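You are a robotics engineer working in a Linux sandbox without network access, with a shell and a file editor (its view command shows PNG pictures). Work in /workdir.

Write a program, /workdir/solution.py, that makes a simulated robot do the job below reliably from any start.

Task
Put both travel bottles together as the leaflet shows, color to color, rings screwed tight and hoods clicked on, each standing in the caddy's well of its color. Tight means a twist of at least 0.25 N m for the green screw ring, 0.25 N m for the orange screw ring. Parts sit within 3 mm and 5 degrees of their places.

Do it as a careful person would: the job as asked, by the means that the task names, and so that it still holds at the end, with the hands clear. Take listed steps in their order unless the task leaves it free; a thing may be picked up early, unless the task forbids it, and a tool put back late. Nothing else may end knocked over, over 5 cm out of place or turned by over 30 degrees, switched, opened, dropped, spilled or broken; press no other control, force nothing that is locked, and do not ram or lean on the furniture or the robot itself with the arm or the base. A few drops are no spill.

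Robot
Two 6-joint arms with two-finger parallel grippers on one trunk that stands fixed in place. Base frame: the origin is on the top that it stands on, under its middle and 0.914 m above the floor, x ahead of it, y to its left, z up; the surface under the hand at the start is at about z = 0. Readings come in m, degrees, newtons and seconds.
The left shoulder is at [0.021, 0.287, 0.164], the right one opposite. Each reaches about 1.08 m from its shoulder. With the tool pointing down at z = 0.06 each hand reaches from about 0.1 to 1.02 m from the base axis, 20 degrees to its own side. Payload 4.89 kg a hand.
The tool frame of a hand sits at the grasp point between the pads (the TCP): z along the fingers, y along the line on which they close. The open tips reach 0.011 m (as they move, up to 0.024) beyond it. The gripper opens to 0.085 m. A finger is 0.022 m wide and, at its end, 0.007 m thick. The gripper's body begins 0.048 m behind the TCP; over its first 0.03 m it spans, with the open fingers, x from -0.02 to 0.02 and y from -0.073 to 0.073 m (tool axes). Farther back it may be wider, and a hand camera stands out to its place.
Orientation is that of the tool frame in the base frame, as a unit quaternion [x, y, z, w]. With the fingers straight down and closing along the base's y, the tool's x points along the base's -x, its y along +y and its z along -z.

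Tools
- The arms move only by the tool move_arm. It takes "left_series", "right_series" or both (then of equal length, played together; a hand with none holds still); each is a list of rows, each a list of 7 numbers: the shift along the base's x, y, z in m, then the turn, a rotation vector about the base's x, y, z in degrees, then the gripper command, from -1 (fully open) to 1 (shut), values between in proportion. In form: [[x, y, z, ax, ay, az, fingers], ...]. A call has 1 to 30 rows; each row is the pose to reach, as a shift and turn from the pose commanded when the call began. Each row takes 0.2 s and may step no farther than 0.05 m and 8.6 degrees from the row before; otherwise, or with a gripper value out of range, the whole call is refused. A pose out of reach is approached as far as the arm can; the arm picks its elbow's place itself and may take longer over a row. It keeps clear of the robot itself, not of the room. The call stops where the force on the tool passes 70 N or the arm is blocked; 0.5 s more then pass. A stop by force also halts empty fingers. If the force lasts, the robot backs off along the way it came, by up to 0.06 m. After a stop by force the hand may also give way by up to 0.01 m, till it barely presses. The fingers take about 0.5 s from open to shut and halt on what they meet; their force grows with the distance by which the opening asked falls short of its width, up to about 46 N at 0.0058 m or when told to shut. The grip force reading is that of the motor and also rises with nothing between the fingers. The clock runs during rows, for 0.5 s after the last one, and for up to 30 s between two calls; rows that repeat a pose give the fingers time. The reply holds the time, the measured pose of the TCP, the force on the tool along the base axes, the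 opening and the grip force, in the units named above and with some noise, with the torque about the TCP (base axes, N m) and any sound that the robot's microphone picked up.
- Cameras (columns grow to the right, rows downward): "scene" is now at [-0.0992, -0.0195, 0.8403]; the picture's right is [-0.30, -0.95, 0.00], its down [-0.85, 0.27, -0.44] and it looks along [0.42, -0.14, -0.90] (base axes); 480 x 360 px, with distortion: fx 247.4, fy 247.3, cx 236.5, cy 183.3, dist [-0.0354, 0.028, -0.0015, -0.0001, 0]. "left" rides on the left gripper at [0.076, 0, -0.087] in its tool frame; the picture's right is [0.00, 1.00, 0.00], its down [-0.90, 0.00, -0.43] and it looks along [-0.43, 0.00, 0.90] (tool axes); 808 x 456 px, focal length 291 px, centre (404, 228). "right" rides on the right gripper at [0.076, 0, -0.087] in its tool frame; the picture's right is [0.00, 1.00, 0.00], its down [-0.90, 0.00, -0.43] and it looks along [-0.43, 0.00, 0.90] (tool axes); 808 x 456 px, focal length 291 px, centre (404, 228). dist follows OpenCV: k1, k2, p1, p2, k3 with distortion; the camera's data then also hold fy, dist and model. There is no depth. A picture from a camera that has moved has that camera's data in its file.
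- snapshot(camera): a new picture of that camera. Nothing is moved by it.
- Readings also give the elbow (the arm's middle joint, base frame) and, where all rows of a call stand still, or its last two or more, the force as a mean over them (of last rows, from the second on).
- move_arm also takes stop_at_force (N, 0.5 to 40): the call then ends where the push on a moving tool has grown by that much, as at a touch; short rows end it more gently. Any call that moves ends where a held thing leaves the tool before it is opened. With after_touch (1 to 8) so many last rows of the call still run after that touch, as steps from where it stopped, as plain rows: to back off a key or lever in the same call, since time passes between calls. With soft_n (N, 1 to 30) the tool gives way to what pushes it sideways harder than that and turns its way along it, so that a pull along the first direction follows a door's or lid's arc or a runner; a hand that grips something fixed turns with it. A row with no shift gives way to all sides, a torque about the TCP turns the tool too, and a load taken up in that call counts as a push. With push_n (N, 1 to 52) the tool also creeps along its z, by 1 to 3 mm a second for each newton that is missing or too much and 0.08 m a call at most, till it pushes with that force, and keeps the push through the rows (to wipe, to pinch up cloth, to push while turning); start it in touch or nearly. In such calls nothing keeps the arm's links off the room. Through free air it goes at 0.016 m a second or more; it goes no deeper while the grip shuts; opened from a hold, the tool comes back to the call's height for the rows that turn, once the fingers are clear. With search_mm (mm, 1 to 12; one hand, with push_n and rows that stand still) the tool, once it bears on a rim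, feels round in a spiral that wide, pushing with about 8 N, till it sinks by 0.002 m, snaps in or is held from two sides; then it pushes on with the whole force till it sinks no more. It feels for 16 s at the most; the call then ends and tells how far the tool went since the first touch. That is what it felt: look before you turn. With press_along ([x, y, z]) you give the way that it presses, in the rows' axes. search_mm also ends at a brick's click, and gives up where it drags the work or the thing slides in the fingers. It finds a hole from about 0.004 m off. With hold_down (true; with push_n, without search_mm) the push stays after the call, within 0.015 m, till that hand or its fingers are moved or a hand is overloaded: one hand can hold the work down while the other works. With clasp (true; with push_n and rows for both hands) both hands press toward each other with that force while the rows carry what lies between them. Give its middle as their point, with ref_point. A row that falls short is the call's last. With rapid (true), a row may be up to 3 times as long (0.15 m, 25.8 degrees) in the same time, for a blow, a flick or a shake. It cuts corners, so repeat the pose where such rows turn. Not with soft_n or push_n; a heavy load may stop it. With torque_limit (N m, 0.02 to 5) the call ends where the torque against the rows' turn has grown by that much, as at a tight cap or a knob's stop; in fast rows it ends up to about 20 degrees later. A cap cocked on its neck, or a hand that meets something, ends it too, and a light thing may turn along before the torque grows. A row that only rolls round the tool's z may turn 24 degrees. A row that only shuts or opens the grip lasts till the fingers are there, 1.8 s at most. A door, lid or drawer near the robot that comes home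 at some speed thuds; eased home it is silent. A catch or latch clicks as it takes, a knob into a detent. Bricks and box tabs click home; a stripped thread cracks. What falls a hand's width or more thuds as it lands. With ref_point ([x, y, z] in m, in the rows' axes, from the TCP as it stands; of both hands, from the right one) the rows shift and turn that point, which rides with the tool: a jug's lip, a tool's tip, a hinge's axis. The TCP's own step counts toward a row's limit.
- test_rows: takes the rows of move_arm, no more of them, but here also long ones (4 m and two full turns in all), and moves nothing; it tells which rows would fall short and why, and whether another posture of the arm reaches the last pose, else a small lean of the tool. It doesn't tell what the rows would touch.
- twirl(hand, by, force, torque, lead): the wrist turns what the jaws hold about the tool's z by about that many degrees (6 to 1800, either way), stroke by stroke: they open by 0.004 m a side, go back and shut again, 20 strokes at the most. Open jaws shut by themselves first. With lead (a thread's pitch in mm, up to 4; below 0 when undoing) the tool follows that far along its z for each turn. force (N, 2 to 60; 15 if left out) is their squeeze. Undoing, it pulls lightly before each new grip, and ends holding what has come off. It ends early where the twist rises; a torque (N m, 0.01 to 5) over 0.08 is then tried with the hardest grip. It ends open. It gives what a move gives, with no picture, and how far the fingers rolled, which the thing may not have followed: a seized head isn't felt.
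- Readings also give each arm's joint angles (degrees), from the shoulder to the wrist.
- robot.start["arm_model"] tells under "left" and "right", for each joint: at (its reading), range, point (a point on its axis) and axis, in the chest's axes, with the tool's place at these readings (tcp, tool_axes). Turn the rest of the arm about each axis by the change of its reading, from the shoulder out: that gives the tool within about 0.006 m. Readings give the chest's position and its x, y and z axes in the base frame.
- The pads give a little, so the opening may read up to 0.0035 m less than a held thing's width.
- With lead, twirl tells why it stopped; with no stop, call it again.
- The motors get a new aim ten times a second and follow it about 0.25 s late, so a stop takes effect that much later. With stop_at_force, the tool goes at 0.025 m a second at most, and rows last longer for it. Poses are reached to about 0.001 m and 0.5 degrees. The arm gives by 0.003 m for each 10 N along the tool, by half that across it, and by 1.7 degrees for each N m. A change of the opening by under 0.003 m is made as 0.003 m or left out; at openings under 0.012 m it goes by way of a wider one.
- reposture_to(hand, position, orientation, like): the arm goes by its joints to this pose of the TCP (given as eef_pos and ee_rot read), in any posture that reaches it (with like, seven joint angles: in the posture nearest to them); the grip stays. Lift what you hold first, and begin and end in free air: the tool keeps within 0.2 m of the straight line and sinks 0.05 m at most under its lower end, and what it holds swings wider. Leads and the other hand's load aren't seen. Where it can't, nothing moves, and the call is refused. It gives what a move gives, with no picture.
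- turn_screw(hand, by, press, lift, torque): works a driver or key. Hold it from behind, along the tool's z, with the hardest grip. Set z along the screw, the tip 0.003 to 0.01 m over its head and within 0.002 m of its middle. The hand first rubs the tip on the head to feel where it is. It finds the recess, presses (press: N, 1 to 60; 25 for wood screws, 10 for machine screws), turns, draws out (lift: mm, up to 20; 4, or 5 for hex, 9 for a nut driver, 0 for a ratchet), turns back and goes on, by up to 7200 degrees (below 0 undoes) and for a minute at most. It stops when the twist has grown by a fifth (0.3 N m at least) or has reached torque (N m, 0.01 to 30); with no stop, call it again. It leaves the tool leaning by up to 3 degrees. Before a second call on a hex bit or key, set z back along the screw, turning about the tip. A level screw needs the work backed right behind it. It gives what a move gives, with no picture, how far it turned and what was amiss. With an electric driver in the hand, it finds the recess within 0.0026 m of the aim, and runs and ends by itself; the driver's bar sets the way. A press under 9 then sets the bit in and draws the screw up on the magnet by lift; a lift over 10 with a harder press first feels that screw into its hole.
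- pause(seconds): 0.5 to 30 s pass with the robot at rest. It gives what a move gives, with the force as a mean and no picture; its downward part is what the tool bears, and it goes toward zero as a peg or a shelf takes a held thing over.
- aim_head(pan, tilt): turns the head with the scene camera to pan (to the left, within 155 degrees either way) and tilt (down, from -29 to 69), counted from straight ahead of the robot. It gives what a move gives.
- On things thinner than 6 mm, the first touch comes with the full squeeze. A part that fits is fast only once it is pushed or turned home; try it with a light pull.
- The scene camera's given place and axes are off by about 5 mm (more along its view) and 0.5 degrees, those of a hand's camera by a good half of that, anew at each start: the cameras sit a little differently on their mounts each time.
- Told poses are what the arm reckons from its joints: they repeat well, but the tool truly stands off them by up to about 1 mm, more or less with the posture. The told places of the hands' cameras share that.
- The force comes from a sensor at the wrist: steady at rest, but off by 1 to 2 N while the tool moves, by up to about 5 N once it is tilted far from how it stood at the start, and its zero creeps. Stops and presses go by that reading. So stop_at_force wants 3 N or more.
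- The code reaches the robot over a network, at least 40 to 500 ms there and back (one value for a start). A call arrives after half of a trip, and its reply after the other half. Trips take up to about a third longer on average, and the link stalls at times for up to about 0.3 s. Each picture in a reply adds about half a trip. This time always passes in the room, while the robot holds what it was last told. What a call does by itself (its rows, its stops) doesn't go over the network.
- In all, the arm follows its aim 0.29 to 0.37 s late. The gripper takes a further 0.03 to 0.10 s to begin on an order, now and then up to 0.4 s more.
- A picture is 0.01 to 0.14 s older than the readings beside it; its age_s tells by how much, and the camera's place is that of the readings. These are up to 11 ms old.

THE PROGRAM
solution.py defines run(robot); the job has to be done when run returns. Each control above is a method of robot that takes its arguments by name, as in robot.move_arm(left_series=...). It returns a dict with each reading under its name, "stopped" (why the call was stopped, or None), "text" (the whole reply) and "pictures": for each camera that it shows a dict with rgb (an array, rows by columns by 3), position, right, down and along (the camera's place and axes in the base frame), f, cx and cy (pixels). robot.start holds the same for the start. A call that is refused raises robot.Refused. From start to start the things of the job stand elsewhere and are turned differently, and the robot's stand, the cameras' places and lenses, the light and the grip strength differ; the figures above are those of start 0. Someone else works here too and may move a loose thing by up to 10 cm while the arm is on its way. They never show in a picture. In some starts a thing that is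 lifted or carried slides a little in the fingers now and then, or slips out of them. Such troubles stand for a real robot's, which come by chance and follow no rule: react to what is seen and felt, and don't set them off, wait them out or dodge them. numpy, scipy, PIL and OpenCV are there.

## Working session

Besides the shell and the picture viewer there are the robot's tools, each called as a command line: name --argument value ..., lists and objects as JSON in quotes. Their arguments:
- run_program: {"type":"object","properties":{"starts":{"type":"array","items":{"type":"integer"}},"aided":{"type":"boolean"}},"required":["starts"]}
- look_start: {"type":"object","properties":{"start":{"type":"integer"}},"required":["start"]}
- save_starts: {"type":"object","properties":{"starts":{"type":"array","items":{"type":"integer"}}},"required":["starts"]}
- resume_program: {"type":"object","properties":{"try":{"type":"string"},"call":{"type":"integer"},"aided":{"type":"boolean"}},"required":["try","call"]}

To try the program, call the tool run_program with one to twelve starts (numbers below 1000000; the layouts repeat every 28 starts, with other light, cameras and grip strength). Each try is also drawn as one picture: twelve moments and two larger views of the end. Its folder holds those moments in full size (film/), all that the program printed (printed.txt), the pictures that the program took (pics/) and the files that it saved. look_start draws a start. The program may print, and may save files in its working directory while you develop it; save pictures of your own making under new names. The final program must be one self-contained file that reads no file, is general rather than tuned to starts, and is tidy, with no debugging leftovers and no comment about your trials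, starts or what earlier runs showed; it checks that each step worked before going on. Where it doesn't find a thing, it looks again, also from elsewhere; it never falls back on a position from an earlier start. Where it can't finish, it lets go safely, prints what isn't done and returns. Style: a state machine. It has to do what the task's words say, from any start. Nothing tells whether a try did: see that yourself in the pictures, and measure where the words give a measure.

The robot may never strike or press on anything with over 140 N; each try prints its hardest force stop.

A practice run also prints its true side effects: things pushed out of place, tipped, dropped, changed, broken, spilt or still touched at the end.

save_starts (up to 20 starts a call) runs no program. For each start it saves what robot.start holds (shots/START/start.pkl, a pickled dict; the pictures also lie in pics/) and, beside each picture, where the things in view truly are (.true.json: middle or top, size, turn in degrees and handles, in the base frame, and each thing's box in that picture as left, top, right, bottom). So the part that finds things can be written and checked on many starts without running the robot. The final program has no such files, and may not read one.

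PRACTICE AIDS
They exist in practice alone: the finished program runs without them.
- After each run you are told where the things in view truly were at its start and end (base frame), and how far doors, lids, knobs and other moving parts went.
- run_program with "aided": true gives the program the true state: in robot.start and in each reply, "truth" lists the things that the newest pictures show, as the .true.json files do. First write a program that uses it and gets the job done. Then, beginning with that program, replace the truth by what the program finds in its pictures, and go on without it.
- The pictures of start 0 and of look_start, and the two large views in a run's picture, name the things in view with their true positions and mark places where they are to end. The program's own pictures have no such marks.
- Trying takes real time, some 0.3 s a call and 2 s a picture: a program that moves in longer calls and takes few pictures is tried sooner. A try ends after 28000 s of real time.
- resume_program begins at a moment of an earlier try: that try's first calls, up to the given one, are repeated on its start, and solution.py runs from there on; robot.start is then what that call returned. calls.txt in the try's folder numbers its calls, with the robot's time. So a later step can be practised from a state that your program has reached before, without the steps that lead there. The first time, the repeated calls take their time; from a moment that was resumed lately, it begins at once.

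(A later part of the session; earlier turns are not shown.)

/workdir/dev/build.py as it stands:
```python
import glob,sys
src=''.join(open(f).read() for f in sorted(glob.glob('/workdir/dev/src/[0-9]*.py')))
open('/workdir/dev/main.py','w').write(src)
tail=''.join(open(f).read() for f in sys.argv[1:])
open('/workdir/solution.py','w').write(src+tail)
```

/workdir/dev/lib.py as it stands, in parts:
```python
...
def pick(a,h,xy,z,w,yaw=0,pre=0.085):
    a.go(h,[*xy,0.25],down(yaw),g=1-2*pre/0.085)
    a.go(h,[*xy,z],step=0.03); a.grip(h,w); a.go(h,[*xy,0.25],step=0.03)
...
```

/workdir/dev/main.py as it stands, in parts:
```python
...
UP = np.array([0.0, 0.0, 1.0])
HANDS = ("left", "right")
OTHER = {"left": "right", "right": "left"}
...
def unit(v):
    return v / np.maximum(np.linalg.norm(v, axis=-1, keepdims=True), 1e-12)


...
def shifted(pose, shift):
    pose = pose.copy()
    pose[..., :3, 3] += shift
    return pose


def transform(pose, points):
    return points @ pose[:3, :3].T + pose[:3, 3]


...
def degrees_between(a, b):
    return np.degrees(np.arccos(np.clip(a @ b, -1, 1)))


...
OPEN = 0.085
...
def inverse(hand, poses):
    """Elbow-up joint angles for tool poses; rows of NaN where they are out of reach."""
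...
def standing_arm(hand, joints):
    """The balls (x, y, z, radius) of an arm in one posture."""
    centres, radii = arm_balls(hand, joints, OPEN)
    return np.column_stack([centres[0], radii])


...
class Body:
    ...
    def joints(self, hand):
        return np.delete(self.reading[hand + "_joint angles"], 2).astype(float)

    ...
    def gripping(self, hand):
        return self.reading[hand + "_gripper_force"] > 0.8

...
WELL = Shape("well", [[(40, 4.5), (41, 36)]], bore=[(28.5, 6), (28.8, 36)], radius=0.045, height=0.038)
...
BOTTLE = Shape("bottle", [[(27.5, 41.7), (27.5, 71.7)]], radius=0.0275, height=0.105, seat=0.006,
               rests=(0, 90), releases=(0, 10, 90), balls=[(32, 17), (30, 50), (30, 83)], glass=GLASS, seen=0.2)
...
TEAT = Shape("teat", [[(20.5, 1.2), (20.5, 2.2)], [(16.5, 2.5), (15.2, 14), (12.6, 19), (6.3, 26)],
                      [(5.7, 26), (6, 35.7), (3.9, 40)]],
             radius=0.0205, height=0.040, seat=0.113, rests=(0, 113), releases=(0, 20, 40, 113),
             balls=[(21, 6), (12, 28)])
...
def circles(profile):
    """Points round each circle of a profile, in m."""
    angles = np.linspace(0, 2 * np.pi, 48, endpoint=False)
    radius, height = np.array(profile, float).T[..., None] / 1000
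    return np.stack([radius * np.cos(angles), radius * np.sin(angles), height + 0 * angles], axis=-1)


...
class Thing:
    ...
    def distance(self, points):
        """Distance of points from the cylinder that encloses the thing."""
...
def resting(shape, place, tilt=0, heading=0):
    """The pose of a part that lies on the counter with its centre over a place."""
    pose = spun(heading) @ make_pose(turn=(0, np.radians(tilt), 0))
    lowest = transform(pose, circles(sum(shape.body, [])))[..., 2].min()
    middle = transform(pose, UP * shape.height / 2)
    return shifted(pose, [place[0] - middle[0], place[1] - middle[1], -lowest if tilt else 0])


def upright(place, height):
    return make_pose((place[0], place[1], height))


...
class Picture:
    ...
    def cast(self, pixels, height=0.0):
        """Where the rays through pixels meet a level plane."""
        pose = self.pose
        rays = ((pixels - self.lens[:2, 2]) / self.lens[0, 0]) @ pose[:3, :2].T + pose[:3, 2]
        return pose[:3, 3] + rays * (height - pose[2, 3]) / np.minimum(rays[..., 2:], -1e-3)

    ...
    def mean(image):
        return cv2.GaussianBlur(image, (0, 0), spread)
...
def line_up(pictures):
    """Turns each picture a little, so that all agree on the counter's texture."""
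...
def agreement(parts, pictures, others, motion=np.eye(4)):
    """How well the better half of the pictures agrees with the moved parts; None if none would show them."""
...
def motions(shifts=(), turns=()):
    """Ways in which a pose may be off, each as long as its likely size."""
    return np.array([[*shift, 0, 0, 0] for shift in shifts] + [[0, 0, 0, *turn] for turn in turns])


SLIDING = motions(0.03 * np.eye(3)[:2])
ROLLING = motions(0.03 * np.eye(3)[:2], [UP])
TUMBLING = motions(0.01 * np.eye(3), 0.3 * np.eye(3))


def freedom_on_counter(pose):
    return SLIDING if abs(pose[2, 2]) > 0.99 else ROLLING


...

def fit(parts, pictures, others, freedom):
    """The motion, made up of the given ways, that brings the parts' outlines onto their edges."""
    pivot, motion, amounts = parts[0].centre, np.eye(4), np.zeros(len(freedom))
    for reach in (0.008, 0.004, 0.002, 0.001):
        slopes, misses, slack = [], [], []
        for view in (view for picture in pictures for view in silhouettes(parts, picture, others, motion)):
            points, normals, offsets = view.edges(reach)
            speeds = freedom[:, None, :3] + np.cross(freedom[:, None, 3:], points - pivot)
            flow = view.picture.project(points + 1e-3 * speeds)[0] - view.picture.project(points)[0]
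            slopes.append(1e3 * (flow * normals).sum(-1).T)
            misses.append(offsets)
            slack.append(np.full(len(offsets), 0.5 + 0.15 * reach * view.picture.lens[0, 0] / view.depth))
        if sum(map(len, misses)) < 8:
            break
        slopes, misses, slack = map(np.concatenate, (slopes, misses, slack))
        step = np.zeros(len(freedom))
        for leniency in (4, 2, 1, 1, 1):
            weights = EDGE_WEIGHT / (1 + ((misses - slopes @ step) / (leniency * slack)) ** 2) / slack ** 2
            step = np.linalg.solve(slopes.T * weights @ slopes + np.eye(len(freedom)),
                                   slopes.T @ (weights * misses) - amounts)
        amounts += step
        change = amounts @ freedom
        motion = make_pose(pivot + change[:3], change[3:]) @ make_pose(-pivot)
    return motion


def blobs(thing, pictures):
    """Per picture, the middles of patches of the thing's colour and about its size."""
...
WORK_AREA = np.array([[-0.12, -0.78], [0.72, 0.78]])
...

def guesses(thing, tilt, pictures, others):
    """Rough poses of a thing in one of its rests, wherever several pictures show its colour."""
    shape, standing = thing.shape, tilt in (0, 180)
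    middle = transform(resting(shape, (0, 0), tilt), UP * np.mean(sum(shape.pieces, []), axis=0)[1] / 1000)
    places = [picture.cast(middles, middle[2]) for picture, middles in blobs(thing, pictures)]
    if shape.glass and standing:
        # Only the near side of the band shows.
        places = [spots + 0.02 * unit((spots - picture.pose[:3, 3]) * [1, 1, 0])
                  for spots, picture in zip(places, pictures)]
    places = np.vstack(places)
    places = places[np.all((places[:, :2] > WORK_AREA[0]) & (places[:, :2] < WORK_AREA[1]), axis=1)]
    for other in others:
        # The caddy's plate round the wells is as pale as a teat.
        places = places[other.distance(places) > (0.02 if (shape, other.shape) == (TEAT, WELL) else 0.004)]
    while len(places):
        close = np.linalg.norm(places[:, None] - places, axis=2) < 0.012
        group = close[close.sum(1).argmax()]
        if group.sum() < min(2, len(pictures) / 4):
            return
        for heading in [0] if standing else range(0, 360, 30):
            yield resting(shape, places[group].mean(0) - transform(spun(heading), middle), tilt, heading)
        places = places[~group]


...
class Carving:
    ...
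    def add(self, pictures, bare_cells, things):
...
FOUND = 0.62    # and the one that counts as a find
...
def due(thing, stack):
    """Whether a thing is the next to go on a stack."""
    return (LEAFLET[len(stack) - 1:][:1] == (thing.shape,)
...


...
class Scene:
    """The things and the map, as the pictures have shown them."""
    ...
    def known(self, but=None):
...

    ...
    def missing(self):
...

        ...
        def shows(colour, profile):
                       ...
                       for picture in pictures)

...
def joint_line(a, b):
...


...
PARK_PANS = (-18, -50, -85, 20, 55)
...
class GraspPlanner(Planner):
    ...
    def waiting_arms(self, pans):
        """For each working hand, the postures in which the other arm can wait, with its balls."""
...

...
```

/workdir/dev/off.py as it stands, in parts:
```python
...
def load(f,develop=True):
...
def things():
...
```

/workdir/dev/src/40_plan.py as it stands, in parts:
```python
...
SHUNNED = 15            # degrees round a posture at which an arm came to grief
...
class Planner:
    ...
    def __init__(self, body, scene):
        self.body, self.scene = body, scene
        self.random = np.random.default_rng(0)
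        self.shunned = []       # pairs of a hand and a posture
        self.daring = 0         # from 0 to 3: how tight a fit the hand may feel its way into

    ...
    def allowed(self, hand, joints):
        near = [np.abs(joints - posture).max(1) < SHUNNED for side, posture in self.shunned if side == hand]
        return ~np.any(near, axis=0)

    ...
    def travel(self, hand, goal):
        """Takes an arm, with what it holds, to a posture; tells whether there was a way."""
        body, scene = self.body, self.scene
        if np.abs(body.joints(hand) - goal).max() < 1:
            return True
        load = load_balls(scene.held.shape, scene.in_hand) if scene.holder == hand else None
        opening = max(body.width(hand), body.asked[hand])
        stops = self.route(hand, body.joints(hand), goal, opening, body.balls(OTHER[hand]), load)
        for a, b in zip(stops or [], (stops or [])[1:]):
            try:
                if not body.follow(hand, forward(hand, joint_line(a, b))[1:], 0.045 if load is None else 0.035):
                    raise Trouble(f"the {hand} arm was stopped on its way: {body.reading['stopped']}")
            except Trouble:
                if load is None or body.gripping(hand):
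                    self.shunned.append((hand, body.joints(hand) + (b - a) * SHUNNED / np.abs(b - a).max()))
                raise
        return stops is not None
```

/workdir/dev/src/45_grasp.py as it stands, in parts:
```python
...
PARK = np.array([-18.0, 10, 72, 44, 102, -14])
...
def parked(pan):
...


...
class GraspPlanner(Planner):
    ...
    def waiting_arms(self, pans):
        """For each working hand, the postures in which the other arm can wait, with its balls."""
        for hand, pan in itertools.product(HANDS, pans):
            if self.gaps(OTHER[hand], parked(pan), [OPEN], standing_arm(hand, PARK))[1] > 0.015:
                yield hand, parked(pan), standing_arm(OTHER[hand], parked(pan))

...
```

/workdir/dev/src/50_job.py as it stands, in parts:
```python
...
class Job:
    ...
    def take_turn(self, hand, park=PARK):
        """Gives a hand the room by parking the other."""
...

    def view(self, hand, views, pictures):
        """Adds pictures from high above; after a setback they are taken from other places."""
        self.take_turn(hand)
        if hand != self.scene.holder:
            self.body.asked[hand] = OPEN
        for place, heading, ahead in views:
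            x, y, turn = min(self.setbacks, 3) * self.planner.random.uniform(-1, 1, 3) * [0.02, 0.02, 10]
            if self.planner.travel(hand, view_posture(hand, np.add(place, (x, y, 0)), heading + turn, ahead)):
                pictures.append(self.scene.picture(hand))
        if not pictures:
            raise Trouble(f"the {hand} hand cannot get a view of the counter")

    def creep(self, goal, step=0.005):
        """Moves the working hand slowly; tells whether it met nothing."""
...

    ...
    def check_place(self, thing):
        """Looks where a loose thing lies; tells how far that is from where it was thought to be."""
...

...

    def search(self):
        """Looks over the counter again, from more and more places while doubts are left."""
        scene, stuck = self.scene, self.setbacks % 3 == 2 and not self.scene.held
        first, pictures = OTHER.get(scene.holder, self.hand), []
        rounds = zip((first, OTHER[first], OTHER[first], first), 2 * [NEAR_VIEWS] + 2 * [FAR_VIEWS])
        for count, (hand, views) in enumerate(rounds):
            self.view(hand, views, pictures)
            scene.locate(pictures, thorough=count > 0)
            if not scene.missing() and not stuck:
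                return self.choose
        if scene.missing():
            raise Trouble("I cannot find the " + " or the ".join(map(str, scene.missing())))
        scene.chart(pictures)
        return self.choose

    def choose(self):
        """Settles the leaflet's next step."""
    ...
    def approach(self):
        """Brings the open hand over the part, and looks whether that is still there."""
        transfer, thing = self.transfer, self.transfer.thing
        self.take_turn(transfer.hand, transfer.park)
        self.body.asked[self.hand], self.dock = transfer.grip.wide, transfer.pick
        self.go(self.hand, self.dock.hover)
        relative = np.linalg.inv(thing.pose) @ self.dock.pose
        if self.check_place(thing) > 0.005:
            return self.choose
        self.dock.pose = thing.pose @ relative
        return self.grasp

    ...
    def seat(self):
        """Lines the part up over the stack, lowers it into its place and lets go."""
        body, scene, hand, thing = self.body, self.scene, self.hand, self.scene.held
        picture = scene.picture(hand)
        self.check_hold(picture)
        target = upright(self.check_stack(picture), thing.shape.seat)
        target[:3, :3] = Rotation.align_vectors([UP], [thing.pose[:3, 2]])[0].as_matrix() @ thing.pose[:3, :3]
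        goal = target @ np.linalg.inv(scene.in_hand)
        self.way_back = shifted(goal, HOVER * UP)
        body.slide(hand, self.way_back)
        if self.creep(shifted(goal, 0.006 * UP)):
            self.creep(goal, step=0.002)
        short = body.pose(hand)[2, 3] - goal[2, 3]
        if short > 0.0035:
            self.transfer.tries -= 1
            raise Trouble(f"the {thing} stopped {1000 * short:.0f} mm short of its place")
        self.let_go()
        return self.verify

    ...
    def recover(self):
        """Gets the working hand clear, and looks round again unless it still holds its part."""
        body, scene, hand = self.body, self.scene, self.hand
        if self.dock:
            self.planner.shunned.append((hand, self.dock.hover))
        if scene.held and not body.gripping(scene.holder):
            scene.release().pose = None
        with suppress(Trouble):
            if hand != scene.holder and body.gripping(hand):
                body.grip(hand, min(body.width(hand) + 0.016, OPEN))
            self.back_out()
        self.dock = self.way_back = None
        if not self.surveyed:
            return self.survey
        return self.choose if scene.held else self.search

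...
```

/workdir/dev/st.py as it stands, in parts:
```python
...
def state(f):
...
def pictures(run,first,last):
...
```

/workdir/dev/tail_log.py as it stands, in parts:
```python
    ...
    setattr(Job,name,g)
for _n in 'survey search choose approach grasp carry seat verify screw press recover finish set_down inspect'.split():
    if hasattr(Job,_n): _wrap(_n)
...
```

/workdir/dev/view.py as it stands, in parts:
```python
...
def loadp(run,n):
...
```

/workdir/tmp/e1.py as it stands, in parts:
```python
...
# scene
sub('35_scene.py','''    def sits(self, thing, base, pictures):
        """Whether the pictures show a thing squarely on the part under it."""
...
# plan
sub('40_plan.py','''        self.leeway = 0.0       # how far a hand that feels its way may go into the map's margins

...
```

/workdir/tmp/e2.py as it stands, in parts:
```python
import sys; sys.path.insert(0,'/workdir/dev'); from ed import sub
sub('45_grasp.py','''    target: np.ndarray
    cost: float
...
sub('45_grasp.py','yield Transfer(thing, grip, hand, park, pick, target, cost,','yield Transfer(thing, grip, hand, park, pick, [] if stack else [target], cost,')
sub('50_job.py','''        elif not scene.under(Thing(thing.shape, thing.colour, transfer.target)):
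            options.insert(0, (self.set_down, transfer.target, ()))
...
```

```bash
cd /workdir && cat > tmp/e3.py <<'EOF'
import sys; sys.path.insert(0,'/workdir/dev'); from ed import sub
s=open('/workdir/dev/src/30_find.py').read()
a=s.index('def guesses('); 
s=s[:a]+'''def colour_middle(shape):
    return UP * np.mean(sum(shape.pieces, []), axis=0)[1] / 1000


def headed(shape, tilt, place, floor=0.0):
    """Poses of a part in one of its rests, at all headings, with its colour over a place."""
    for heading in range(0, 360, 30) if tilt % 180 else [0]:
        pose = resting(shape, (0, 0), tilt, heading)
        yield shifted(pose, np.r_[(place - transform(pose, colour_middle(shape)))[:2], floor])


def guesses(thing, tilt, pictures, others, floor=0.0):
    """Rough poses of a thing in one of its rests, wherever several pictures show its colour."""
    shape = thing.shape
    height = floor + transform(resting(shape, (0, 0), tilt), colour_middle(shape))[2]
    places = [picture.cast(middles, height) for picture, middles in blobs(thing, pictures)]
    if shape.glass and not tilt:
        # Only the near side of the band shows.
        places = [spots + 0.02 * unit((spots - picture.pose[:3, 3]) * [1, 1, 0])
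                  for spots, picture in zip(places, pictures)]
    places = np.vstack(places)
    places = places[np.all((places[:, :2] > WORK_AREA[0]) & (places[:, :2] < WORK_AREA[1]), axis=1)]
    for other in others:
        # The caddy's plate round the wells is as pale as a teat.
        places = places[other.distance(places) > (0.02 if (shape, other.shape) == (TEAT, WELL) else 0.004)]
    while len(places):
        close = np.linalg.norm(places[:, None] - places, axis=2) < 0.012
        group = close[close.sum(1).argmax()]
        if group.sum() < min(2, len(pictures) / 4):
            return
        yield from headed(shape, tilt, places[group].mean(0), floor)
        places = places[~group]


def possible(shape, pose, others):
    """Whether a part at a pose keeps out of the counter and of the wells' walls."""
    points = transform(pose, circles(sum(shape.body, [])))
    in_wall = [np.abs(np.linalg.norm((points - other.centre)[..., :2], axis=-1) - 0.035) < 0.003
               for other in others if other.shape is WELL]
    return np.all(points[..., 2] > np.where(np.any(in_wall, axis=0), 0.028, -0.006))


def search(thing, pictures, others, hunches=None):
    """How well the best pose for a thing is borne out, and that pose.

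    The thing is sought at rest on the counter. With hunches, it may also lie on something,
    lean, or be near one of them.
    """
    shape, found = thing.shape, [(0.0, None)]

    def rating(pose):
        score = agreement([Thing(shape, thing.colour, pose)], pictures, others) or 0
        if shape.glass:
            score = 0.55 * score + 0.75 * (agreement([Thing(shape.glass, "grey", pose)], pictures, others) or 0)
        return score

    def likely(poses, count=4):
        ranked = sorted(((rating(pose), pose) for pose in poses), key=lambda pair: -pair[0])
        return [pose for score, pose in ranked[:count] if score > 0.2]

    def consider(poses, freedoms, penalty):
        for pose in poses:
            for freedom in freedoms:
                pose = fit([Thing(shape, thing.colour, pose)], pictures, others, freedom(pose)) @ pose
            if possible(shape, pose, others):
                found.append((rating(pose) - penalty, pose))
        found.sort(key=lambda pair: -pair[0])
        return found[0]

    for tilt in shape.rests:
        freedoms = [on_counter, rocking] if tilt % 180 else [on_counter]
        score, pose = consider(likely(guesses(thing, tilt, pictures, others)), freedoms, 0.02 * (tilt != 0))
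        if score > 0.9 and 180 not in shape.rests:
            break
    if score > 0.5 and (pose[2, 2] < 0.99 or score < 0.85):
        # A part that has fallen over looks much the same from several sides.
        place = transform(pose, colour_middle(shape))
        for tilt in shape.rests:
            score, pose = consider(likely(headed(shape, tilt, place), 12), [on_counter] * 2, 0.02 * (tilt != 0))
    if hunches is not None and score < 0.8:
        raised = (pose for tilt, floor in itertools.product(shape.rests, (0.035, 0.07))
                  for pose in guesses(thing, tilt, pictures, others, floor))
        near = [pose for score, pose in found[:4] if score > 0.35]
        score, pose = consider(hunches + near + likely(raised), [tumbling] * 2, 0.08)
    return score, pose
'''
s=s.replace('''ROLLING = motions(0.03 * np.eye(3)[:2], [UP])
TUMBLING = motions(0.01 * np.eye(3), 0.3 * np.eye(3))


def freedom_on_counter(pose):
    return SLIDING if abs(pose[2, 2]) > 0.99 else ROLLING
''','''ROLLING = motions(0.03 * np.eye(3)[:2], [UP])


def on_counter(pose):
    """The freedom of a part at rest."""
    return SLIDING if abs(pose[2, 2]) > 0.99 else ROLLING
''').replace('''def fit(parts''','''def tumbling(_pose):
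    """The freedom of a part that leans on something."""
    return motions(0.01 * np.eye(3), 0.3 * np.eye(3))


def fit(parts''')
open('/workdir/dev/src/30_find.py','w').write(s)
sub('35_scene.py','freedom_on_counter(','on_counter(')
EOF
cp dev/main.py tmp/main_028.py; python3 tmp/e3.py && python3 dev/build.py dev/tail_log.py && cat > tmp/t73.py <<'EOF'
"""Search accuracy on recorded searches in which the missing part is not plainly upright."""
import sys; sys.path.insert(0,'/workdir/dev')
from st import *
def key(th): return {'bottle':th.colour+' travel','ring':th.colour+' screw','hood':th.colour+' bottle hood','vent':'vent','teat':'teat'}[th.shape.name]
for run in sys.argv[1:]:
    fs=sorted(glob.glob('/workdir/runs/%s/p*.pkl'%run)); D=[pickle.load(open(f,'rb')) for f in fs]; st=[d['state'] for d in D]; seen=set()
    i=0
    while i<len(st):
        j=i
        while j<len(st) and st[j]==st[i]: j+=1
        if st[i]=='search' and j-i>=6 and any(p is None for p in D[i]['poses'][2:]):
            sc=loadp(run,i+1)[1]; sc.held=None; pics=None
            T=list({(t['name'],round(t['centre'][0]*25),round(t['centre'][1]*25)):t for d in D[i:min(j,i+12)] for t in d['truth'] or [] if 'centre' in t and 'size' in t}.values())
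            for th in Scene.missing(sc):
                if th.shape is WELL: continue
                c=[t for t in T if key(th) in t['name'] and all(np.linalg.norm(o.centre-t['centre'])>0.01 for o in sc.known() if o.shape is th.shape)]
                t=c[0] if c else dict(centre=[9,9,9],tilt=-1)
                k=(th.shape.name,tuple(np.round(t['centre'],2)))
                if k in seen or (t['tilt']==0 and abs(t['centre'][2]-th.shape.height/2)<0.003): continue
                seen.add(k); n=min(j-i,12)
                if pics is None:
                    pics=pictures(run,i+1,i+n)[0]; line_up(pics)
                places=[upright(s[0].centre,th.shape.seat) for s in sc.stacks.values() if due(th,s)]
                t0=time.time(); s,pose=search(th,pics,sc.known(),places); e=Thing(th.shape,'',pose)
                print(run[:3]+run[-3:],i+1,n,th.shape.name,'true z %.0f tilt %d'%(1000*t['centre'][2],t['tilt']),'| %.2f'%s,'' if pose is None else 'tilt %.0f err %.0f'%(e.tilt,1000*np.linalg.norm(e.centre-t['centre'])),'%.0fs'%(time.time()-t0),flush=True)
        i=j
EOF
export OMP_NUM_THREADS=1; (timeout 560 python3 tmp/t73.py 028_start{43,49,40,41,42,44,45,46,47,48} > tmp/o1.txt 2>&1 & timeout 560 python3 tmp/t73.py 027_start{34,31,28,29,32,33,35,36,38,39} 028_start{50,51} > tmp/o2.txt 2>&1; wait); cat tmp/o1.txt tmp/o2.txt | sort -k4,4 -k9,9n | cut -c1-80
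```

```text
028t49 28 12 bottle true z 121 tilt 0 | 0.84 tilt 0 err 1 6s
027t28 28 6 bottle true z 28 tilt 90 | 0.96 tilt 90 err 1 1s
027t33 25 6 bottle true z 28 tilt 90 | 0.97 tilt 91 err 1 2s
027t33 34 12 bottle true z 27 tilt 90 | 1.01 tilt 91 err 1 3s
027t34 27 6 bottle true z 28 tilt 90 | 0.95 tilt 90 err 1 2s
027t34 41 12 bottle true z -886 tilt 90 | 0.64 tilt 90 err 1541 6s
027t36 32 12 bottle true z 28 tilt 90 | 0.97 tilt 90 err 1 2s
028t40 104 6 bottle true z 28 tilt 90 | 1.04 tilt 90 err 1 1s
028t40 113 6 bottle true z 27 tilt 90 | 0.97 tilt 90 err 1 2s
028t40 36 12 bottle true z 27 tilt 90 | 0.65 tilt 90 err 185 7s
028t40 59 6 bottle true z 28 tilt 90 | 0.97 tilt 90 err 1 1s
028t40 82 12 bottle true z 28 tilt 90 | 0.96 tilt 90 err 1 3s
028t41 40 12 bottle true z 28 tilt 90 | 0.94 tilt 90 err 1 5s
028t44 30 12 bottle true z 28 tilt 90 | 0.97 tilt 90 err 1 2s
028t47 102 6 bottle true z 28 tilt 90 | 0.95 tilt 90 err 1 1s
028t47 28 6 bottle true z 28 tilt 90 | 0.91 tilt 89 err 1 1s
028t48 36 12 bottle true z 28 tilt 90 | 0.97 tilt 90 err 1 4s
028t47 242 6 hood true z 27 tilt 107 | 0.98 tilt 107 err 1 1s
027t28 202 6 hood true z 28 tilt 108 | 0.96 tilt 107 err 1 1s
027t28 211 12 hood true z 27 tilt 108 | 0.88 tilt 108 err 3 2s
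027t31 90 6 hood true z 28 tilt 108 | 0.97 tilt 108 err 2 1s
027t31 98 12 hood true z 28 tilt 108 | 0.98 tilt 107 err 1 1s
028t40 218 6 hood true z 27 tilt 108 | 0.95 tilt 107 err 2 1s
028t43 205 12 hood true z 28 tilt 108 | 0.97 tilt 108 err 1 1s
028t47 210 6 hood true z 28 tilt 108 | 0.95 tilt 108 err 1 0s
028t50 112 6 hood true z 28 tilt 108 | 0.96 tilt 108 err 1 1s
027t33 214 6 hood true z 28 tilt 180 | 0.95 tilt 180 err 1 1s
028t47 219 12 hood true z 28 tilt 180 | 0.96 tilt 180 err 1 2s
028t43 159 6 ring true z 10 tilt 180 | 0.94 tilt 180 err 1 2s
028t42 70 12 teat true z 23 tilt 8 | 0.93 tilt 0 err 4 0s
027t29 69 6 teat true z 12 tilt 113 | 0.95 tilt 113 err 1 1s
027t29 78 12 teat true z 12 tilt 113 | 0.93 tilt 113 err 2 3s
027t35 48 6 teat true z 12 tilt 113 | 0.94 tilt 114 err 1 1s
027t38 65 12 teat true z 12 tilt 113 | 0.96 tilt 113 err 1 2s
028t50 52 6 teat true z 12 tilt 113 | 0.96 tilt 113 err 1 1s
028t51 106 6 teat true z 12 tilt 113 | 0.93 tilt 112 err 2 1s
027t33 128 12 vent true z 89 tilt 0 | 0.90 tilt 1 err 1 0s
027t34 58 12 vent true z 42 tilt 0 | 0.83 tilt 180 err 360 1s
028t43 94 12 vent true z 89 tilt 0 | 0.90 tilt 0 err 2 0s
028t46 63 12 vent true z 89 tilt 0 | 0.89 tilt 0 err 1 0s
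028t47 146 12 vent true z 89 tilt 0 | 0.90 tilt 0 err 1 0s
028t51 86 12 vent true z 89 tilt 0 | 0.90 tilt 0 err 1 0s
028t51 38 6 vent true z 36 tilt 1 | 0.99 tilt 0 err 1 0s
027t28 146 12 vent true z 94 tilt 17 | 0.89 tilt 16 err 1 1s
027t32 38 6 vent true z 14 tilt 74 | 0.93 tilt 74 err 1 2s
027t33 111 12 vent true z 14 tilt 74 | 0.95 tilt 74 err 1 4s
027t39 43 12 vent true z 14 tilt 74 | 0.93 tilt 74 err 1 3s
028t40 132 6 vent true z 13 tilt 74 | 0.93 tilt 74 err 1 2s
028t40 141 12 vent true z 13 tilt 74 | 0.95 tilt 74 err 1 2s
028t42 37 6 vent true z 14 tilt 74 | 0.92 tilt 74 err 0 2s
028t42 51 6 vent true z 13 tilt 74 | 0.95 tilt 74 err 1 2s
028t43 46 6 vent true z 14 tilt 74 | 0.94 tilt 74 err 1 1s
028t43 83 6 vent true z 13 tilt 74 | 0.96 tilt 74 err 1 2s
028t44 58 6 vent true z 13 tilt 74 | 0.88 tilt 74 err 2 1s
028t44 97 6 vent true z 13 tilt 74 | 0.95 tilt 74 err 1 2s
028t45 42 6 vent true z 14 tilt 74 | 0.88 tilt 74 err 2 2s
028t46 52 6 vent true z 14 tilt 74 | 0.94 tilt 74 err 1 1s
028t47 135 6 vent true z 14 tilt 74 | 0.92 tilt 74 err 1 2s
028t48 82 6 vent true z 14 tilt 74 | 0.94 tilt 74 err 1 1s
028t49 69 12 vent true z 13 tilt 74 | 0.93 tilt 74 err 1 2s
028t51 52 6 vent true z 14 tilt 74 | 0.96 tilt 74 err 1 2s
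028t51 61 12 vent true z 13 tilt 74 | 0.92 tilt 74 err 1 2s
027t28 99 6 vent true z 31 tilt 140 | 0.96 tilt 140 err 1 2s
027t39 133 12 vent true z 31 tilt 140 | 0.96 tilt 140 err 1 2s
028t40 73 6 vent true z 31 tilt 140 | 0.96 tilt 140 err 1 2s
```

```bash
cd /workdir && cat > tmp/e4.py <<'EOF'
import sys; sys.path.insert(0,'/workdir/dev'); from ed import sub
sub('30_find.py','''            score = 0.55 * score + 0.75 * (agreement([Thing(shape.glass, "grey", pose)], pictures, others) or 0)
''','''            # The band alone looks much like a well, so the pale glass has to show too.
            glass = agreement([Thing(shape.glass, "grey", pose)], pictures, others) or 0
            score = 0.7 * score + 0.95 * glass - 0.27
''')
sub('30_find.py','''        return [pose for score, pose in ranked[:count] if score > 0.2]
''','''        return [pose for score, pose in ranked[:count] if score > (0 if shape.glass else 0.2)]
''')
sub('40_plan.py','''        self.shunned = []       # pairs of a hand and a posture
''','''        self.shunned = []       # pairs of a hand and a posture, or its first joint alone
''')
sub('40_plan.py','''        near = [np.abs(joints - posture).max(1) < SHUNNED for side, posture in self.shunned if side == hand]
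''','''        near = [np.abs(joints[:, :len(posture)] - posture).max(1) < SHUNNED
                for side, posture in self.shunned if side == hand]
''')
sub('40_plan.py','''                if load is None or body.gripping(hand):
                    self.shunned.append((hand, body.joints(hand) + (b - a) * SHUNNED / np.abs(b - a).max()))
                raise
''','''                if load is None or body.gripping(hand):
                    way = (b - a)[:1] if "upper arm" in (body.reading["stopped"] or "") else b - a
                    ahead = body.joints(hand)[:len(way)] + way * SHUNNED / max(np.abs(way).max(), 1e-3)
                    self.shunned.append((hand, ahead))
                raise
''')
sub('50_job.py','''        self.take_turn(hand)
        if hand != self.scene.holder:
''','''        parks = [park for side, park, _ in self.planner.waiting_arms(PARK_PANS) if side == hand]
        self.take_turn(hand, *parks[:1])
        if hand != self.scene.holder:
''')
sub('50_job.py','''    def search(self):
''','''    def glance(self):
        """Looks for a missing bottle from where the hand is, for the shoulders could not swing over it."""
        body, scene, hand = self.body, self.scene, self.hand
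        bottles = [thing for thing in scene.missing() if thing.shape is BOTTLE]
        if bottles:
            pictures = [scene.picture(hand)]
            above = inverse(hand, shifted(body.pose(hand), 0.15 * UP))[0]
            if not np.isnan(above).any() and self.planner.travel(hand, above):
                pictures.append(scene.picture(hand))
            for bottle in bottles:
                score, pose = search(bottle, pictures, scene.known())
                bottle.pose = pose if score > FOUND and pose[2, 2] > 0.99 else None
        return self.search

    def search(self):
''')
sub('50_job.py','return self.choose if scene.held else self.search','return self.choose if scene.held else self.glance')
sub('50_job.py','''        if self.check_place(thing) > 0.005:
            return self.choose
''','''        if self.check_place(thing) > 0.005 and self.setbacks < 6:
            self.setbacks += 1
            return self.choose
''')
sub('50_job.py','''        if self.creep(shifted(goal, 0.006 * UP)):
            self.creep(goal, step=0.002)
''','''        self.creep(shifted(goal, 0.006 * UP))
        if body.pose(hand)[2, 3] < goal[2, 3] + 0.011:
            self.creep(goal, step=0.002)
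''')
EOF
python3 tmp/e4.py && sed -i "s/'survey search choose/'survey glance search choose/" dev/tail_log.py && python3 dev/build.py dev/tail_log.py && cat > tmp/t74.py <<'EOF'
import sys; sys.path.insert(0,'/workdir/dev')
from st import *
p,sc=loadp('028_start44',29); th=sc.things[3]; print(th); th.pose=None
t0=time.time(); s,pose=search(th,[p],sc.known()); print(s,pose[:3,3],pose[2,2],time.time()-t0)
for x in [(0.143,0.269),(0.2,0.33),(0.13,0.24),(0.08,0.25),(0.2,0.42),(0.17,0.29)]:
    job=state('/workdir/runs/028_start44/s066.pkl'); job.scene.things[3].pose=upright(x,0); s=''
    print(x,[(h[0],p[0]) for h,p,_ in job.planner.waiting_arms(PARK_PANS)],end=' ')
    for k in range(4):
      try:
        r=job.choose(); t=job.transfer; print(s,t.thing,t.hand,'lean %.0f'%degrees_between(-t.pick.pose[:3,2],t.thing.pose[:3,2]),'park',t.park[0],'pan %.0f'%t.pick.hover[0],t.tries,'cost %.1f'%t.cost); break
      except Trouble as e: s+=' dead'
    else: print(s)
EOF
export OMP_NUM_THREADS=1; python3 tmp/t74.py
```

```text
orange bottle
0.9858982505611324 [0.1431 0.2698 0.    ] 1.0 0.024487018585205078
(0.143, 0.269) [('l', np.float64(-18.0)), ('l', np.float64(-50.0)), ('l', np.float64(-85.0)), ('l', np.float64(20.0)), ('l', np.float64(55.0)), ('r', np.float64(-85.0)), ('r', np.float64(20.0)), ('r', np.float64(55.0))]  orange bottle left lean 15 park -18.0 pan 36 2 cost 1.3
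(0.2, 0.33) [('l', np.float64(-18.0)), ('l', np.float64(-50.0)), ('l', np.float64(-85.0)), ('l', np.float64(20.0)), ('l', np.float64(55.0)), ('r', np.float64(-18.0)), ('r', np.float64(-85.0)), ('r', np.float64(20.0)), ('r', np.float64(55.0))]  orange bottle left lean 15 park -18.0 pan -0 2 cost 1.4
(0.13, 0.24) [('l', np.float64(-18.0)), ('l', np.float64(-50.0)), ('l', np.float64(-85.0)), ('l', np.float64(20.0)), ('l', np.float64(55.0)), ('r', np.float64(-50.0)), ('r', np.float64(-85.0)), ('r', np.float64(20.0)), ('r', np.float64(55.0))]  orange bottle left lean 15 park -18.0 pan 43 2 cost 1.3
(0.08, 0.25) [('l', np.float64(-18.0)), ('l', np.float64(-50.0)), ('l', np.float64(-85.0)), ('l', np.float64(20.0)), ('l', np.float64(55.0)), ('r', np.float64(-50.0)), ('r', np.float64(-85.0)), ('r', np.float64(20.0)), ('r', np.float64(55.0))]  orange bottle right lean 45 park -85.0 pan 66 0 cost 3.9
(0.2, 0.42) [('l', np.float64(-18.0)), ('l', np.float64(-50.0)), ('l', np.float64(-85.0)), ('l', np.float64(20.0)), ('l', np.float64(55.0)), ('r', np.float64(-18.0)), ('r', np.float64(-50.0)), ('r', np.float64(20.0)), ('r', np.float64(55.0))]  orange bottle left lean 30 park -18.0 pan -16 2 cost 2.2
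(0.17, 0.29) [('l', np.float64(-18.0)), ('l', np.float64(-50.0)), ('l', np.float64(-85.0)), ('l', np.float64(20.0)), ('l', np.float64(55.0)), ('r', np.float64(-85.0)), ('r', np.float64(20.0)), ('r', np.float64(55.0))]  orange bottle left lean 15 park -18.0 pan 21 2 cost 1.4
```

```bash
cd /workdir && cat > tmp/e5.py <<'EOF'
import sys; sys.path.insert(0,'/workdir/dev'); from ed import sub
sub('45_grasp.py','''            if self.gaps(OTHER[hand], parked(pan), [OPEN], standing_arm(hand, PARK))[1] > 0.015:
''','''            swing = joint_line(parked(self.body.joints(OTHER[hand])[0]), parked(pan))
            gaps = self.gaps(OTHER[hand], swing, [OPEN], standing_arm(hand, PARK))[1]
            if gaps[-1] > 0.015 and gaps.min() > min(gaps[0], 0) - 0.003:
''')
EOF
python3 tmp/e5.py && python3 dev/build.py dev/tail_log.py && export OMP_NUM_THREADS=1 && python3 tmp/t74.py | sed 's/np.float64//g' | cut -c1-220 && python3 - <<'EOF'
import sys; sys.path.insert(0,'/workdir/dev')
from st import *
from collections import Counter
c=Counter()
for r in sorted(glob.glob('/workdir/runs/02[56]_*')):
    f=sorted(glob.glob(r+'/s*.pkl'))[0]; job=state(f); pl=job.planner
    new={(h,p[0]) for h,p,_ in pl.waiting_arms(PARK_PANS)}
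    old={(h,float(pan)) for h in HANDS for pan in PARK_PANS if pl.gaps(OTHER[h],parked(pan),[OPEN],standing_arm(h,PARK))[1]>0.015}
    if new!=old: print(r[-12:],old-new)
EOF
```

```text
orange bottle
0.9858982505611324 [0.1431 0.2698 0.    ] 1.0 0.028751373291015625
(0.143, 0.269) [('l', (-18.0)), ('l', (-50.0)), ('l', (-85.0)), ('l', (20.0)), ('l', (55.0)), ('r', (20.0)), ('r', (55.0))]  orange bottle left lean 15 park -18.0 pan 36 2 cost 1.3
(0.2, 0.33) [('l', (-18.0)), ('l', (-50.0)), ('l', (-85.0)), ('l', (20.0)), ('l', (55.0)), ('r', (-18.0)), ('r', (20.0)), ('r', (55.0))]  orange bottle left lean 15 park -18.0 pan -0 2 cost 1.4
(0.13, 0.24) [('l', (-18.0)), ('l', (-50.0)), ('l', (-85.0)), ('l', (20.0)), ('l', (55.0)), ('r', (20.0)), ('r', (55.0))]  orange bottle left lean 15 park -18.0 pan 43 2 cost 1.3
(0.08, 0.25) [('l', (-18.0)), ('l', (-50.0)), ('l', (-85.0)), ('l', (20.0)), ('l', (55.0)), ('r', (20.0)), ('r', (55.0))]  orange bottle right lean 45 park 20.0 pan 55 0 cost 4.6
(0.2, 0.42) [('l', (-18.0)), ('l', (-50.0)), ('l', (-85.0)), ('l', (20.0)), ('l', (55.0)), ('r', (-18.0)), ('r', (-50.0)), ('r', (20.0)), ('r', (55.0))]  orange bottle left lean 30 park -18.0 pan -16 2 cost 2.2
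(0.17, 0.29) [('l', (-18.0)), ('l', (-50.0)), ('l', (-85.0)), ('l', (20.0)), ('l', (55.0)), ('r', (20.0)), ('r', (55.0))]  orange bottle left lean 15 park -18.0 pan 21 2 cost 1.4
/025_start16 {('right', -85.0)}
```

```bash
cd /workdir && python3 dev/build.py dev/tail_log.py dev/tail_drop.py
```

```text
(no output)
```

run_program --starts '[52,53,54,55,56,57,58,59,60,61,62,63]' --aided true

```text
start 52: the program ran to its end; ended at 833 s after 492 calls; force stops 0; side effects: none; picture: runs/029_start52/film.png
truly, at the start (base frame, m): bottle caddy middle [0.405, 0.003, 0.019], turned 178.0 degrees; green travel bottle middle [0.541, -0.152, 0.053], turned -78.0 degrees; bottle vent middle [0.243, -0.075, 0.036], turned 159.0 degrees; bottle teat middle [0.449, -0.098, 0.02], turned 114.0 degrees; orange travel bottle middle [0.272, 0.101, 0.053], turned -177.0 degrees; bottle vent middle [0.349, -0.15, 0.036], turned 146.0 degrees; bottle teat middle [0.165, 0.208, 0.02], turned 60.0 degrees; green screw ring middle [0.445, -0.373, 0.01], turned -68.0 degrees; green bottle hood middle [0.253, -0.259, 0.028], turned 173.0 degrees; orange screw ring middle [0.136, 0.121, 0.01], turned 41.0 degrees; orange bottle hood middle [0.344, -0.272, 0.028], turned 80.0 degrees; stretch wrap roll middle [0.75, -0.3, 0.075], turned 90.0 degrees; packing tape roll middle [0.78, -0.42, 0.024], turned 90.0 degrees; bottle leaflet middle [0.461, 0.363, 0.133], turned -80.0 degrees; drying stand middle [0.43, -0.225, 0.034], turned -90.0 degrees; label printer plug middle [0.68, -0.11, 0.068], turned 90.0 degrees
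truly, at the end (base frame, m): bottle caddy middle [0.404, 0.003, 0.019], turned 179.0 degrees; green travel bottle middle [0.455, 0.002, 0.059], turned -66.0 degrees; bottle vent middle [0.354, 0.004, 0.089], turned 172.0 degrees; orange travel bottle middle [0.354, 0.004, 0.059], turned 153.0 degrees; bottle vent middle [0.455, 0.001, 0.089], turned 159.0 degrees; green screw ring middle [0.455, 0.002, 0.108], turned 135.0 degrees; green bottle hood middle [0.455, 0.002, 0.131], turned -156.0 degrees; orange screw ring middle [0.354, 0.004, 0.108], turned 179.0 degrees; orange bottle hood middle [0.354, 0.004, 0.131], turned 101.0 degrees; bottle leaflet middle [0.461, 0.363, 0.133], turned -80.0 degrees; sealed water bottle middle [0.65, 0.59, 0.101], turned 90.0 degrees; pothos cutting middle [0.496, -0.736, 0.115], turned 90.0 degrees; drying stand middle [0.43, -0.225, 0.034], turned -90.0 degrees; glass plant bowl middle [0.495, -0.75, 0.063], turned 90.0 degrees
truly, parts that move: label roll cover turns from 0 (shut) to 100 (open) degrees: -0 at the start, -0 to -0 on the way, -0 at the end; scan button slides from 0 (shut) to 2 (open) mm: -0 at the start, -0 to -0 on the way, -0 at the end; serving drawer slides from 0 (shut) to 430 (open) mm: 0 at the start, 0 to 0 on the way, 0 at the end; wrap top drawer slides from 0 (shut) to 430 (open) mm: 0 at the start, 0 to 0 on the way, 0 at the end
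Setback: the right arm was stopped on its way: dev drop.
Setback: the right hand was stopped on its way out: stopped in row 4 (right hand): the held thing left the tool; the commanded pose is now the measured one.
Setback: the right hand was stopped on its way out: stopped in row 4 (right hand): the held thing left the tool; the commanded pose is now the measured one.
Setback: the right arm was stopped on its way: dev drop.
Setback: the right arm was stopped on its way: dev drop.
Both bottles are put together and stand in their wells.

start 53: the program ran to its end; ended at 992 s after 445 calls; force stops 0; side effects: none; picture: runs/029_start53/film.png
truly, at the start (base frame, m): bottle caddy middle [0.173, 0.083, 0.019], turned -169.0 degrees; green travel bottle middle [0.397, 0.1, 0.053], turned 21.0 degrees; bottle vent middle [0.164, -0.271, 0.036], turned -42.0 degrees; bottle teat middle [0.013, 0.087, 0.02], turned -90.0 degrees; orange travel bottle middle [0.256, 0.239, 0.053], turned 136.0 degrees; bottle vent middle [0.457, -0.107, 0.036], turned 133.0 degrees; bottle teat middle [0.154, 0.245, 0.02], turned -40.0 degrees; green screw ring middle [0.287, -0.032, 0.01], turned -103.0 degrees; green bottle hood middle [0.139, -0.13, 0.028], turned -85.0 degrees; orange bottle hood middle [0.072, -0.24, 0.028], turned -3.0 degrees; stretch wrap roll middle [0.7, -0.15, 0.075], turned 90.0 degrees; packing tape roll middle [0.73, -0.27, 0.024], turned 90.0 degrees; scanner cradle plug middle [0.63, 0.28, 0.068], turned 90.0 degrees; label printer plug middle [0.63, 0.04, 0.068], turned 90.0 degrees; scanner cradle cord middle [0.688, 0.273, 0.011]; label printer cord middle [0.702, 0.033, 0.011]
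truly, at the end (base frame, m): bottle caddy middle [0.173, 0.083, 0.019], turned -169.0 degrees; green travel bottle middle [0.223, 0.093, 0.059], turned 30.0 degrees; bottle vent middle [0.125, 0.073, 0.089], turned -5.0 degrees; bottle teat middle [0.052, 0.078, 0.02], turned -95.0 degrees; orange travel bottle middle [0.125, 0.074, 0.059], turned 86.0 degrees; bottle vent middle [0.222, 0.093, 0.089], turned 174.0 degrees; bottle teat middle [0.222, 0.092, 0.133], turned -60.0 degrees; green screw ring middle [0.287, -0.032, 0.01], turned -103.0 degrees; green bottle hood middle [0.139, -0.13, 0.028], turned -85.0 degrees; orange screw ring middle [0.204, 0.548, 0.01], turned -163.0 degrees; orange bottle hood middle [0.072, -0.24, 0.028], turned -3.0 degrees; pothos cutting middle [0.446, -0.586, 0.115], turned 90.0 degrees; bottle leaflet middle [0.412, 0.484, 0.133], turned -90.0 degrees; glass plant bowl middle [0.445, -0.6, 0.063], turned 90.0 degrees
truly, parts that move: label roll cover turns from 0 (shut) to 100 (open) degrees: -0 at the start, -0 to -0 on the way, -0 at the end; label text dial turns from -60 (shut) to 60 (open) degrees: -60 at the start, -60 to -60 on the way, -60 at the end; scan button slides from 0 (shut) to 2 (open) mm: -0 at the start, -0 to -0 on the way, -0 at the end; serving drawer slides from 0 (shut) to 430 (open) mm: 0 at the start, 0 to 0 on the way, 0 at the end; wrap top drawer slides from 0 (shut) to 430 (open) mm: 0 at the start, 0 to 0 on the way, 0 at the end; label printer print button slides from 0 (shut) to 2 (open) mm: -0 at the start, -0 to -0 on the way, -0 at the end
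Setback: the left arm was stopped on its way: dev drop.
Setback: the left hand was stopped on its way out: dev drop.
Setback: I find no clear grasp for a teat.
Setback: I find no clear grasp for a teat.
Setback: I find no clear grasp for a teat.
Setback: I find no clear grasp for a teat.
Setback: I find no clear grasp for a teat.
Setback: I find no clear grasp for a teat.
Setback: I find no clear grasp for a teat.
Setback: I find no clear grasp for a teat.
Setback: I find no clear grasp for a teat.
Setback: I find no clear grasp for a teat.
Setback: I find no clear grasp for a teat.
Not done for the green bottle: put in the ring, put in the hood.
Not done for the orange bottle: put in the teat, put in the ring, put in the hood.

start 54: the program ran to its end; ended at 1081 s after 526 calls; force stops 0; side effects: none; picture: runs/029_start54/film.png
truly, at the start (base frame, m): bottle caddy middle [0.312, -0.142, 0.019], turned 101.0 degrees; green travel bottle middle [0.259, 0.105, 0.053], turned -77.0 degrees; bottle vent middle [0.408, 0.073, 0.036], turned -14.0 degrees; bottle teat middle [0.271, 0.017, 0.02], turned 180.0 degrees; orange travel bottle middle [0.057, 0.192, 0.053], turned -56.0 degrees; bottle vent middle [0.449, -0.277, 0.036], turned -78.0 degrees; bottle teat middle [0.195, 0.226, 0.02], turned 61.0 degrees; green screw ring middle [0.069, -0.1, 0.01], turned -97.0 degrees; orange screw ring middle [0.33, 0.349, 0.01], turned 66.0 degrees; orange bottle hood middle [0.334, -0.334, 0.028], turned -76.0 degrees; stretch wrap roll middle [0.75, -0.2, 0.075], turned 90.0 degrees; label printer plug middle [0.68, -0.01, 0.068], turned 90.0 degrees; packing tape roll middle [0.78, -0.32, 0.024], turned 90.0 degrees; drying stand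 middle [0.43, -0.125, 0.034], turned -90.0 degrees; label printer cord middle [0.752, -0.018, 0.011]; label roll cover middle [0.878, -0.03, 0.111], turned to -0.0 degrees (shut 0.0, open 100.0)
truly, at the end (base frame, m): bottle caddy middle [0.312, -0.141, 0.019], turned 101.0 degrees; green travel bottle middle [0.323, -0.19, 0.059], turned -122.0 degrees; bottle teat middle [0.304, -0.092, 0.133], turned 118.0 degrees; orange travel bottle middle [0.303, -0.092, 0.059], turned -110.0 degrees; bottle vent middle [0.323, -0.19, 0.089], turned -66.0 degrees; bottle teat middle [0.322, -0.19, 0.133], turned 38.0 degrees; green screw ring middle [0.323, -0.19, 0.108], turned 22.0 degrees; green bottle hood middle [0.323, -0.19, 0.131], turned 79.0 degrees; orange screw ring middle [0.303, -0.092, 0.108], turned 164.0 degrees; orange bottle hood middle [0.303, -0.092, 0.131], turned -25.0 degrees; bottle leaflet middle [0.497, 0.378, 0.133], turned -93.0 degrees; pothos cutting middle [0.496, -0.636, 0.115], turned 90.0 degrees; glass plant bowl middle [0.495, -0.65, 0.063], turned 90.0 degrees
truly, parts that move: label roll cover turns from 0 (shut) to 100 (open) degrees: -0 at the start, -0 to -0 on the way, -0 at the end; label text dial turns from -60 (shut) to 60 (open) degrees: -60 at the start, -60 to -60 on the way, -60 at the end; serving drawer slides from 0 (shut) to 430 (open) mm: 0 at the start, 0 to 0 on the way, 0 at the end; wrap top drawer slides from 0 (shut) to 430 (open) mm: 0 at the start, 0 to 0 on the way, 0 at the end; wrap second drawer slides from 0 (shut) to 430 (open) mm: 0 at the start, 0 to 0 on the way, 0 at the end
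Setback: the right arm was stopped on its way: dev drop.
Setback: the right hand was stopped on its way out: dev drop.
Setback: the right arm was stopped on its way: dev drop.
Setback: the right arm was stopped on its way: dev drop.
Both bottles are put together and stand in their wells.

start 55: the program ran to its end; ended at 2246 s after 894 calls; force stops 0; side effects: none; picture: runs/029_start55/film.png
truly, at the start (base frame, m): bottle caddy middle [0.323, -0.045, 0.019], turned 143.0 degrees; bottle vent middle [0.491, -0.016, 0.036], turned -24.0 degrees; bottle teat middle [0.235, -0.421, 0.02], turned -61.0 degrees; orange travel bottle middle [0.271, 0.199, 0.053], turned -115.0 degrees; bottle teat middle [0.313, 0.282, 0.02], turned 112.0 degrees; green screw ring middle [0.566, -0.197, 0.01], turned 18.0 degrees; green bottle hood middle [0.487, -0.376, 0.028], turned -42.0 degrees; orange screw ring middle [0.153, 0.241, 0.01], turned -166.0 degrees; orange bottle hood middle [0.314, -0.288, 0.028], turned 167.0 degrees; drying stand middle [0.43, -0.225, 0.034], turned -90.0 degrees; scanner cradle plug middle [0.68, 0.13, 0.068], turned 90.0 degrees; bottle leaflet middle [0.498, 0.278, 0.133], turned -89.0 degrees; card terminal plug middle [0.68, 0.35, 0.068], turned 90.0 degrees; scanner cradle cord middle [0.738, 0.123, 0.011]; label printer plug middle [0.68, -0.11, 0.068], turned 90.0 degrees; card terminal cord middle [0.752, 0.422, 0.009]
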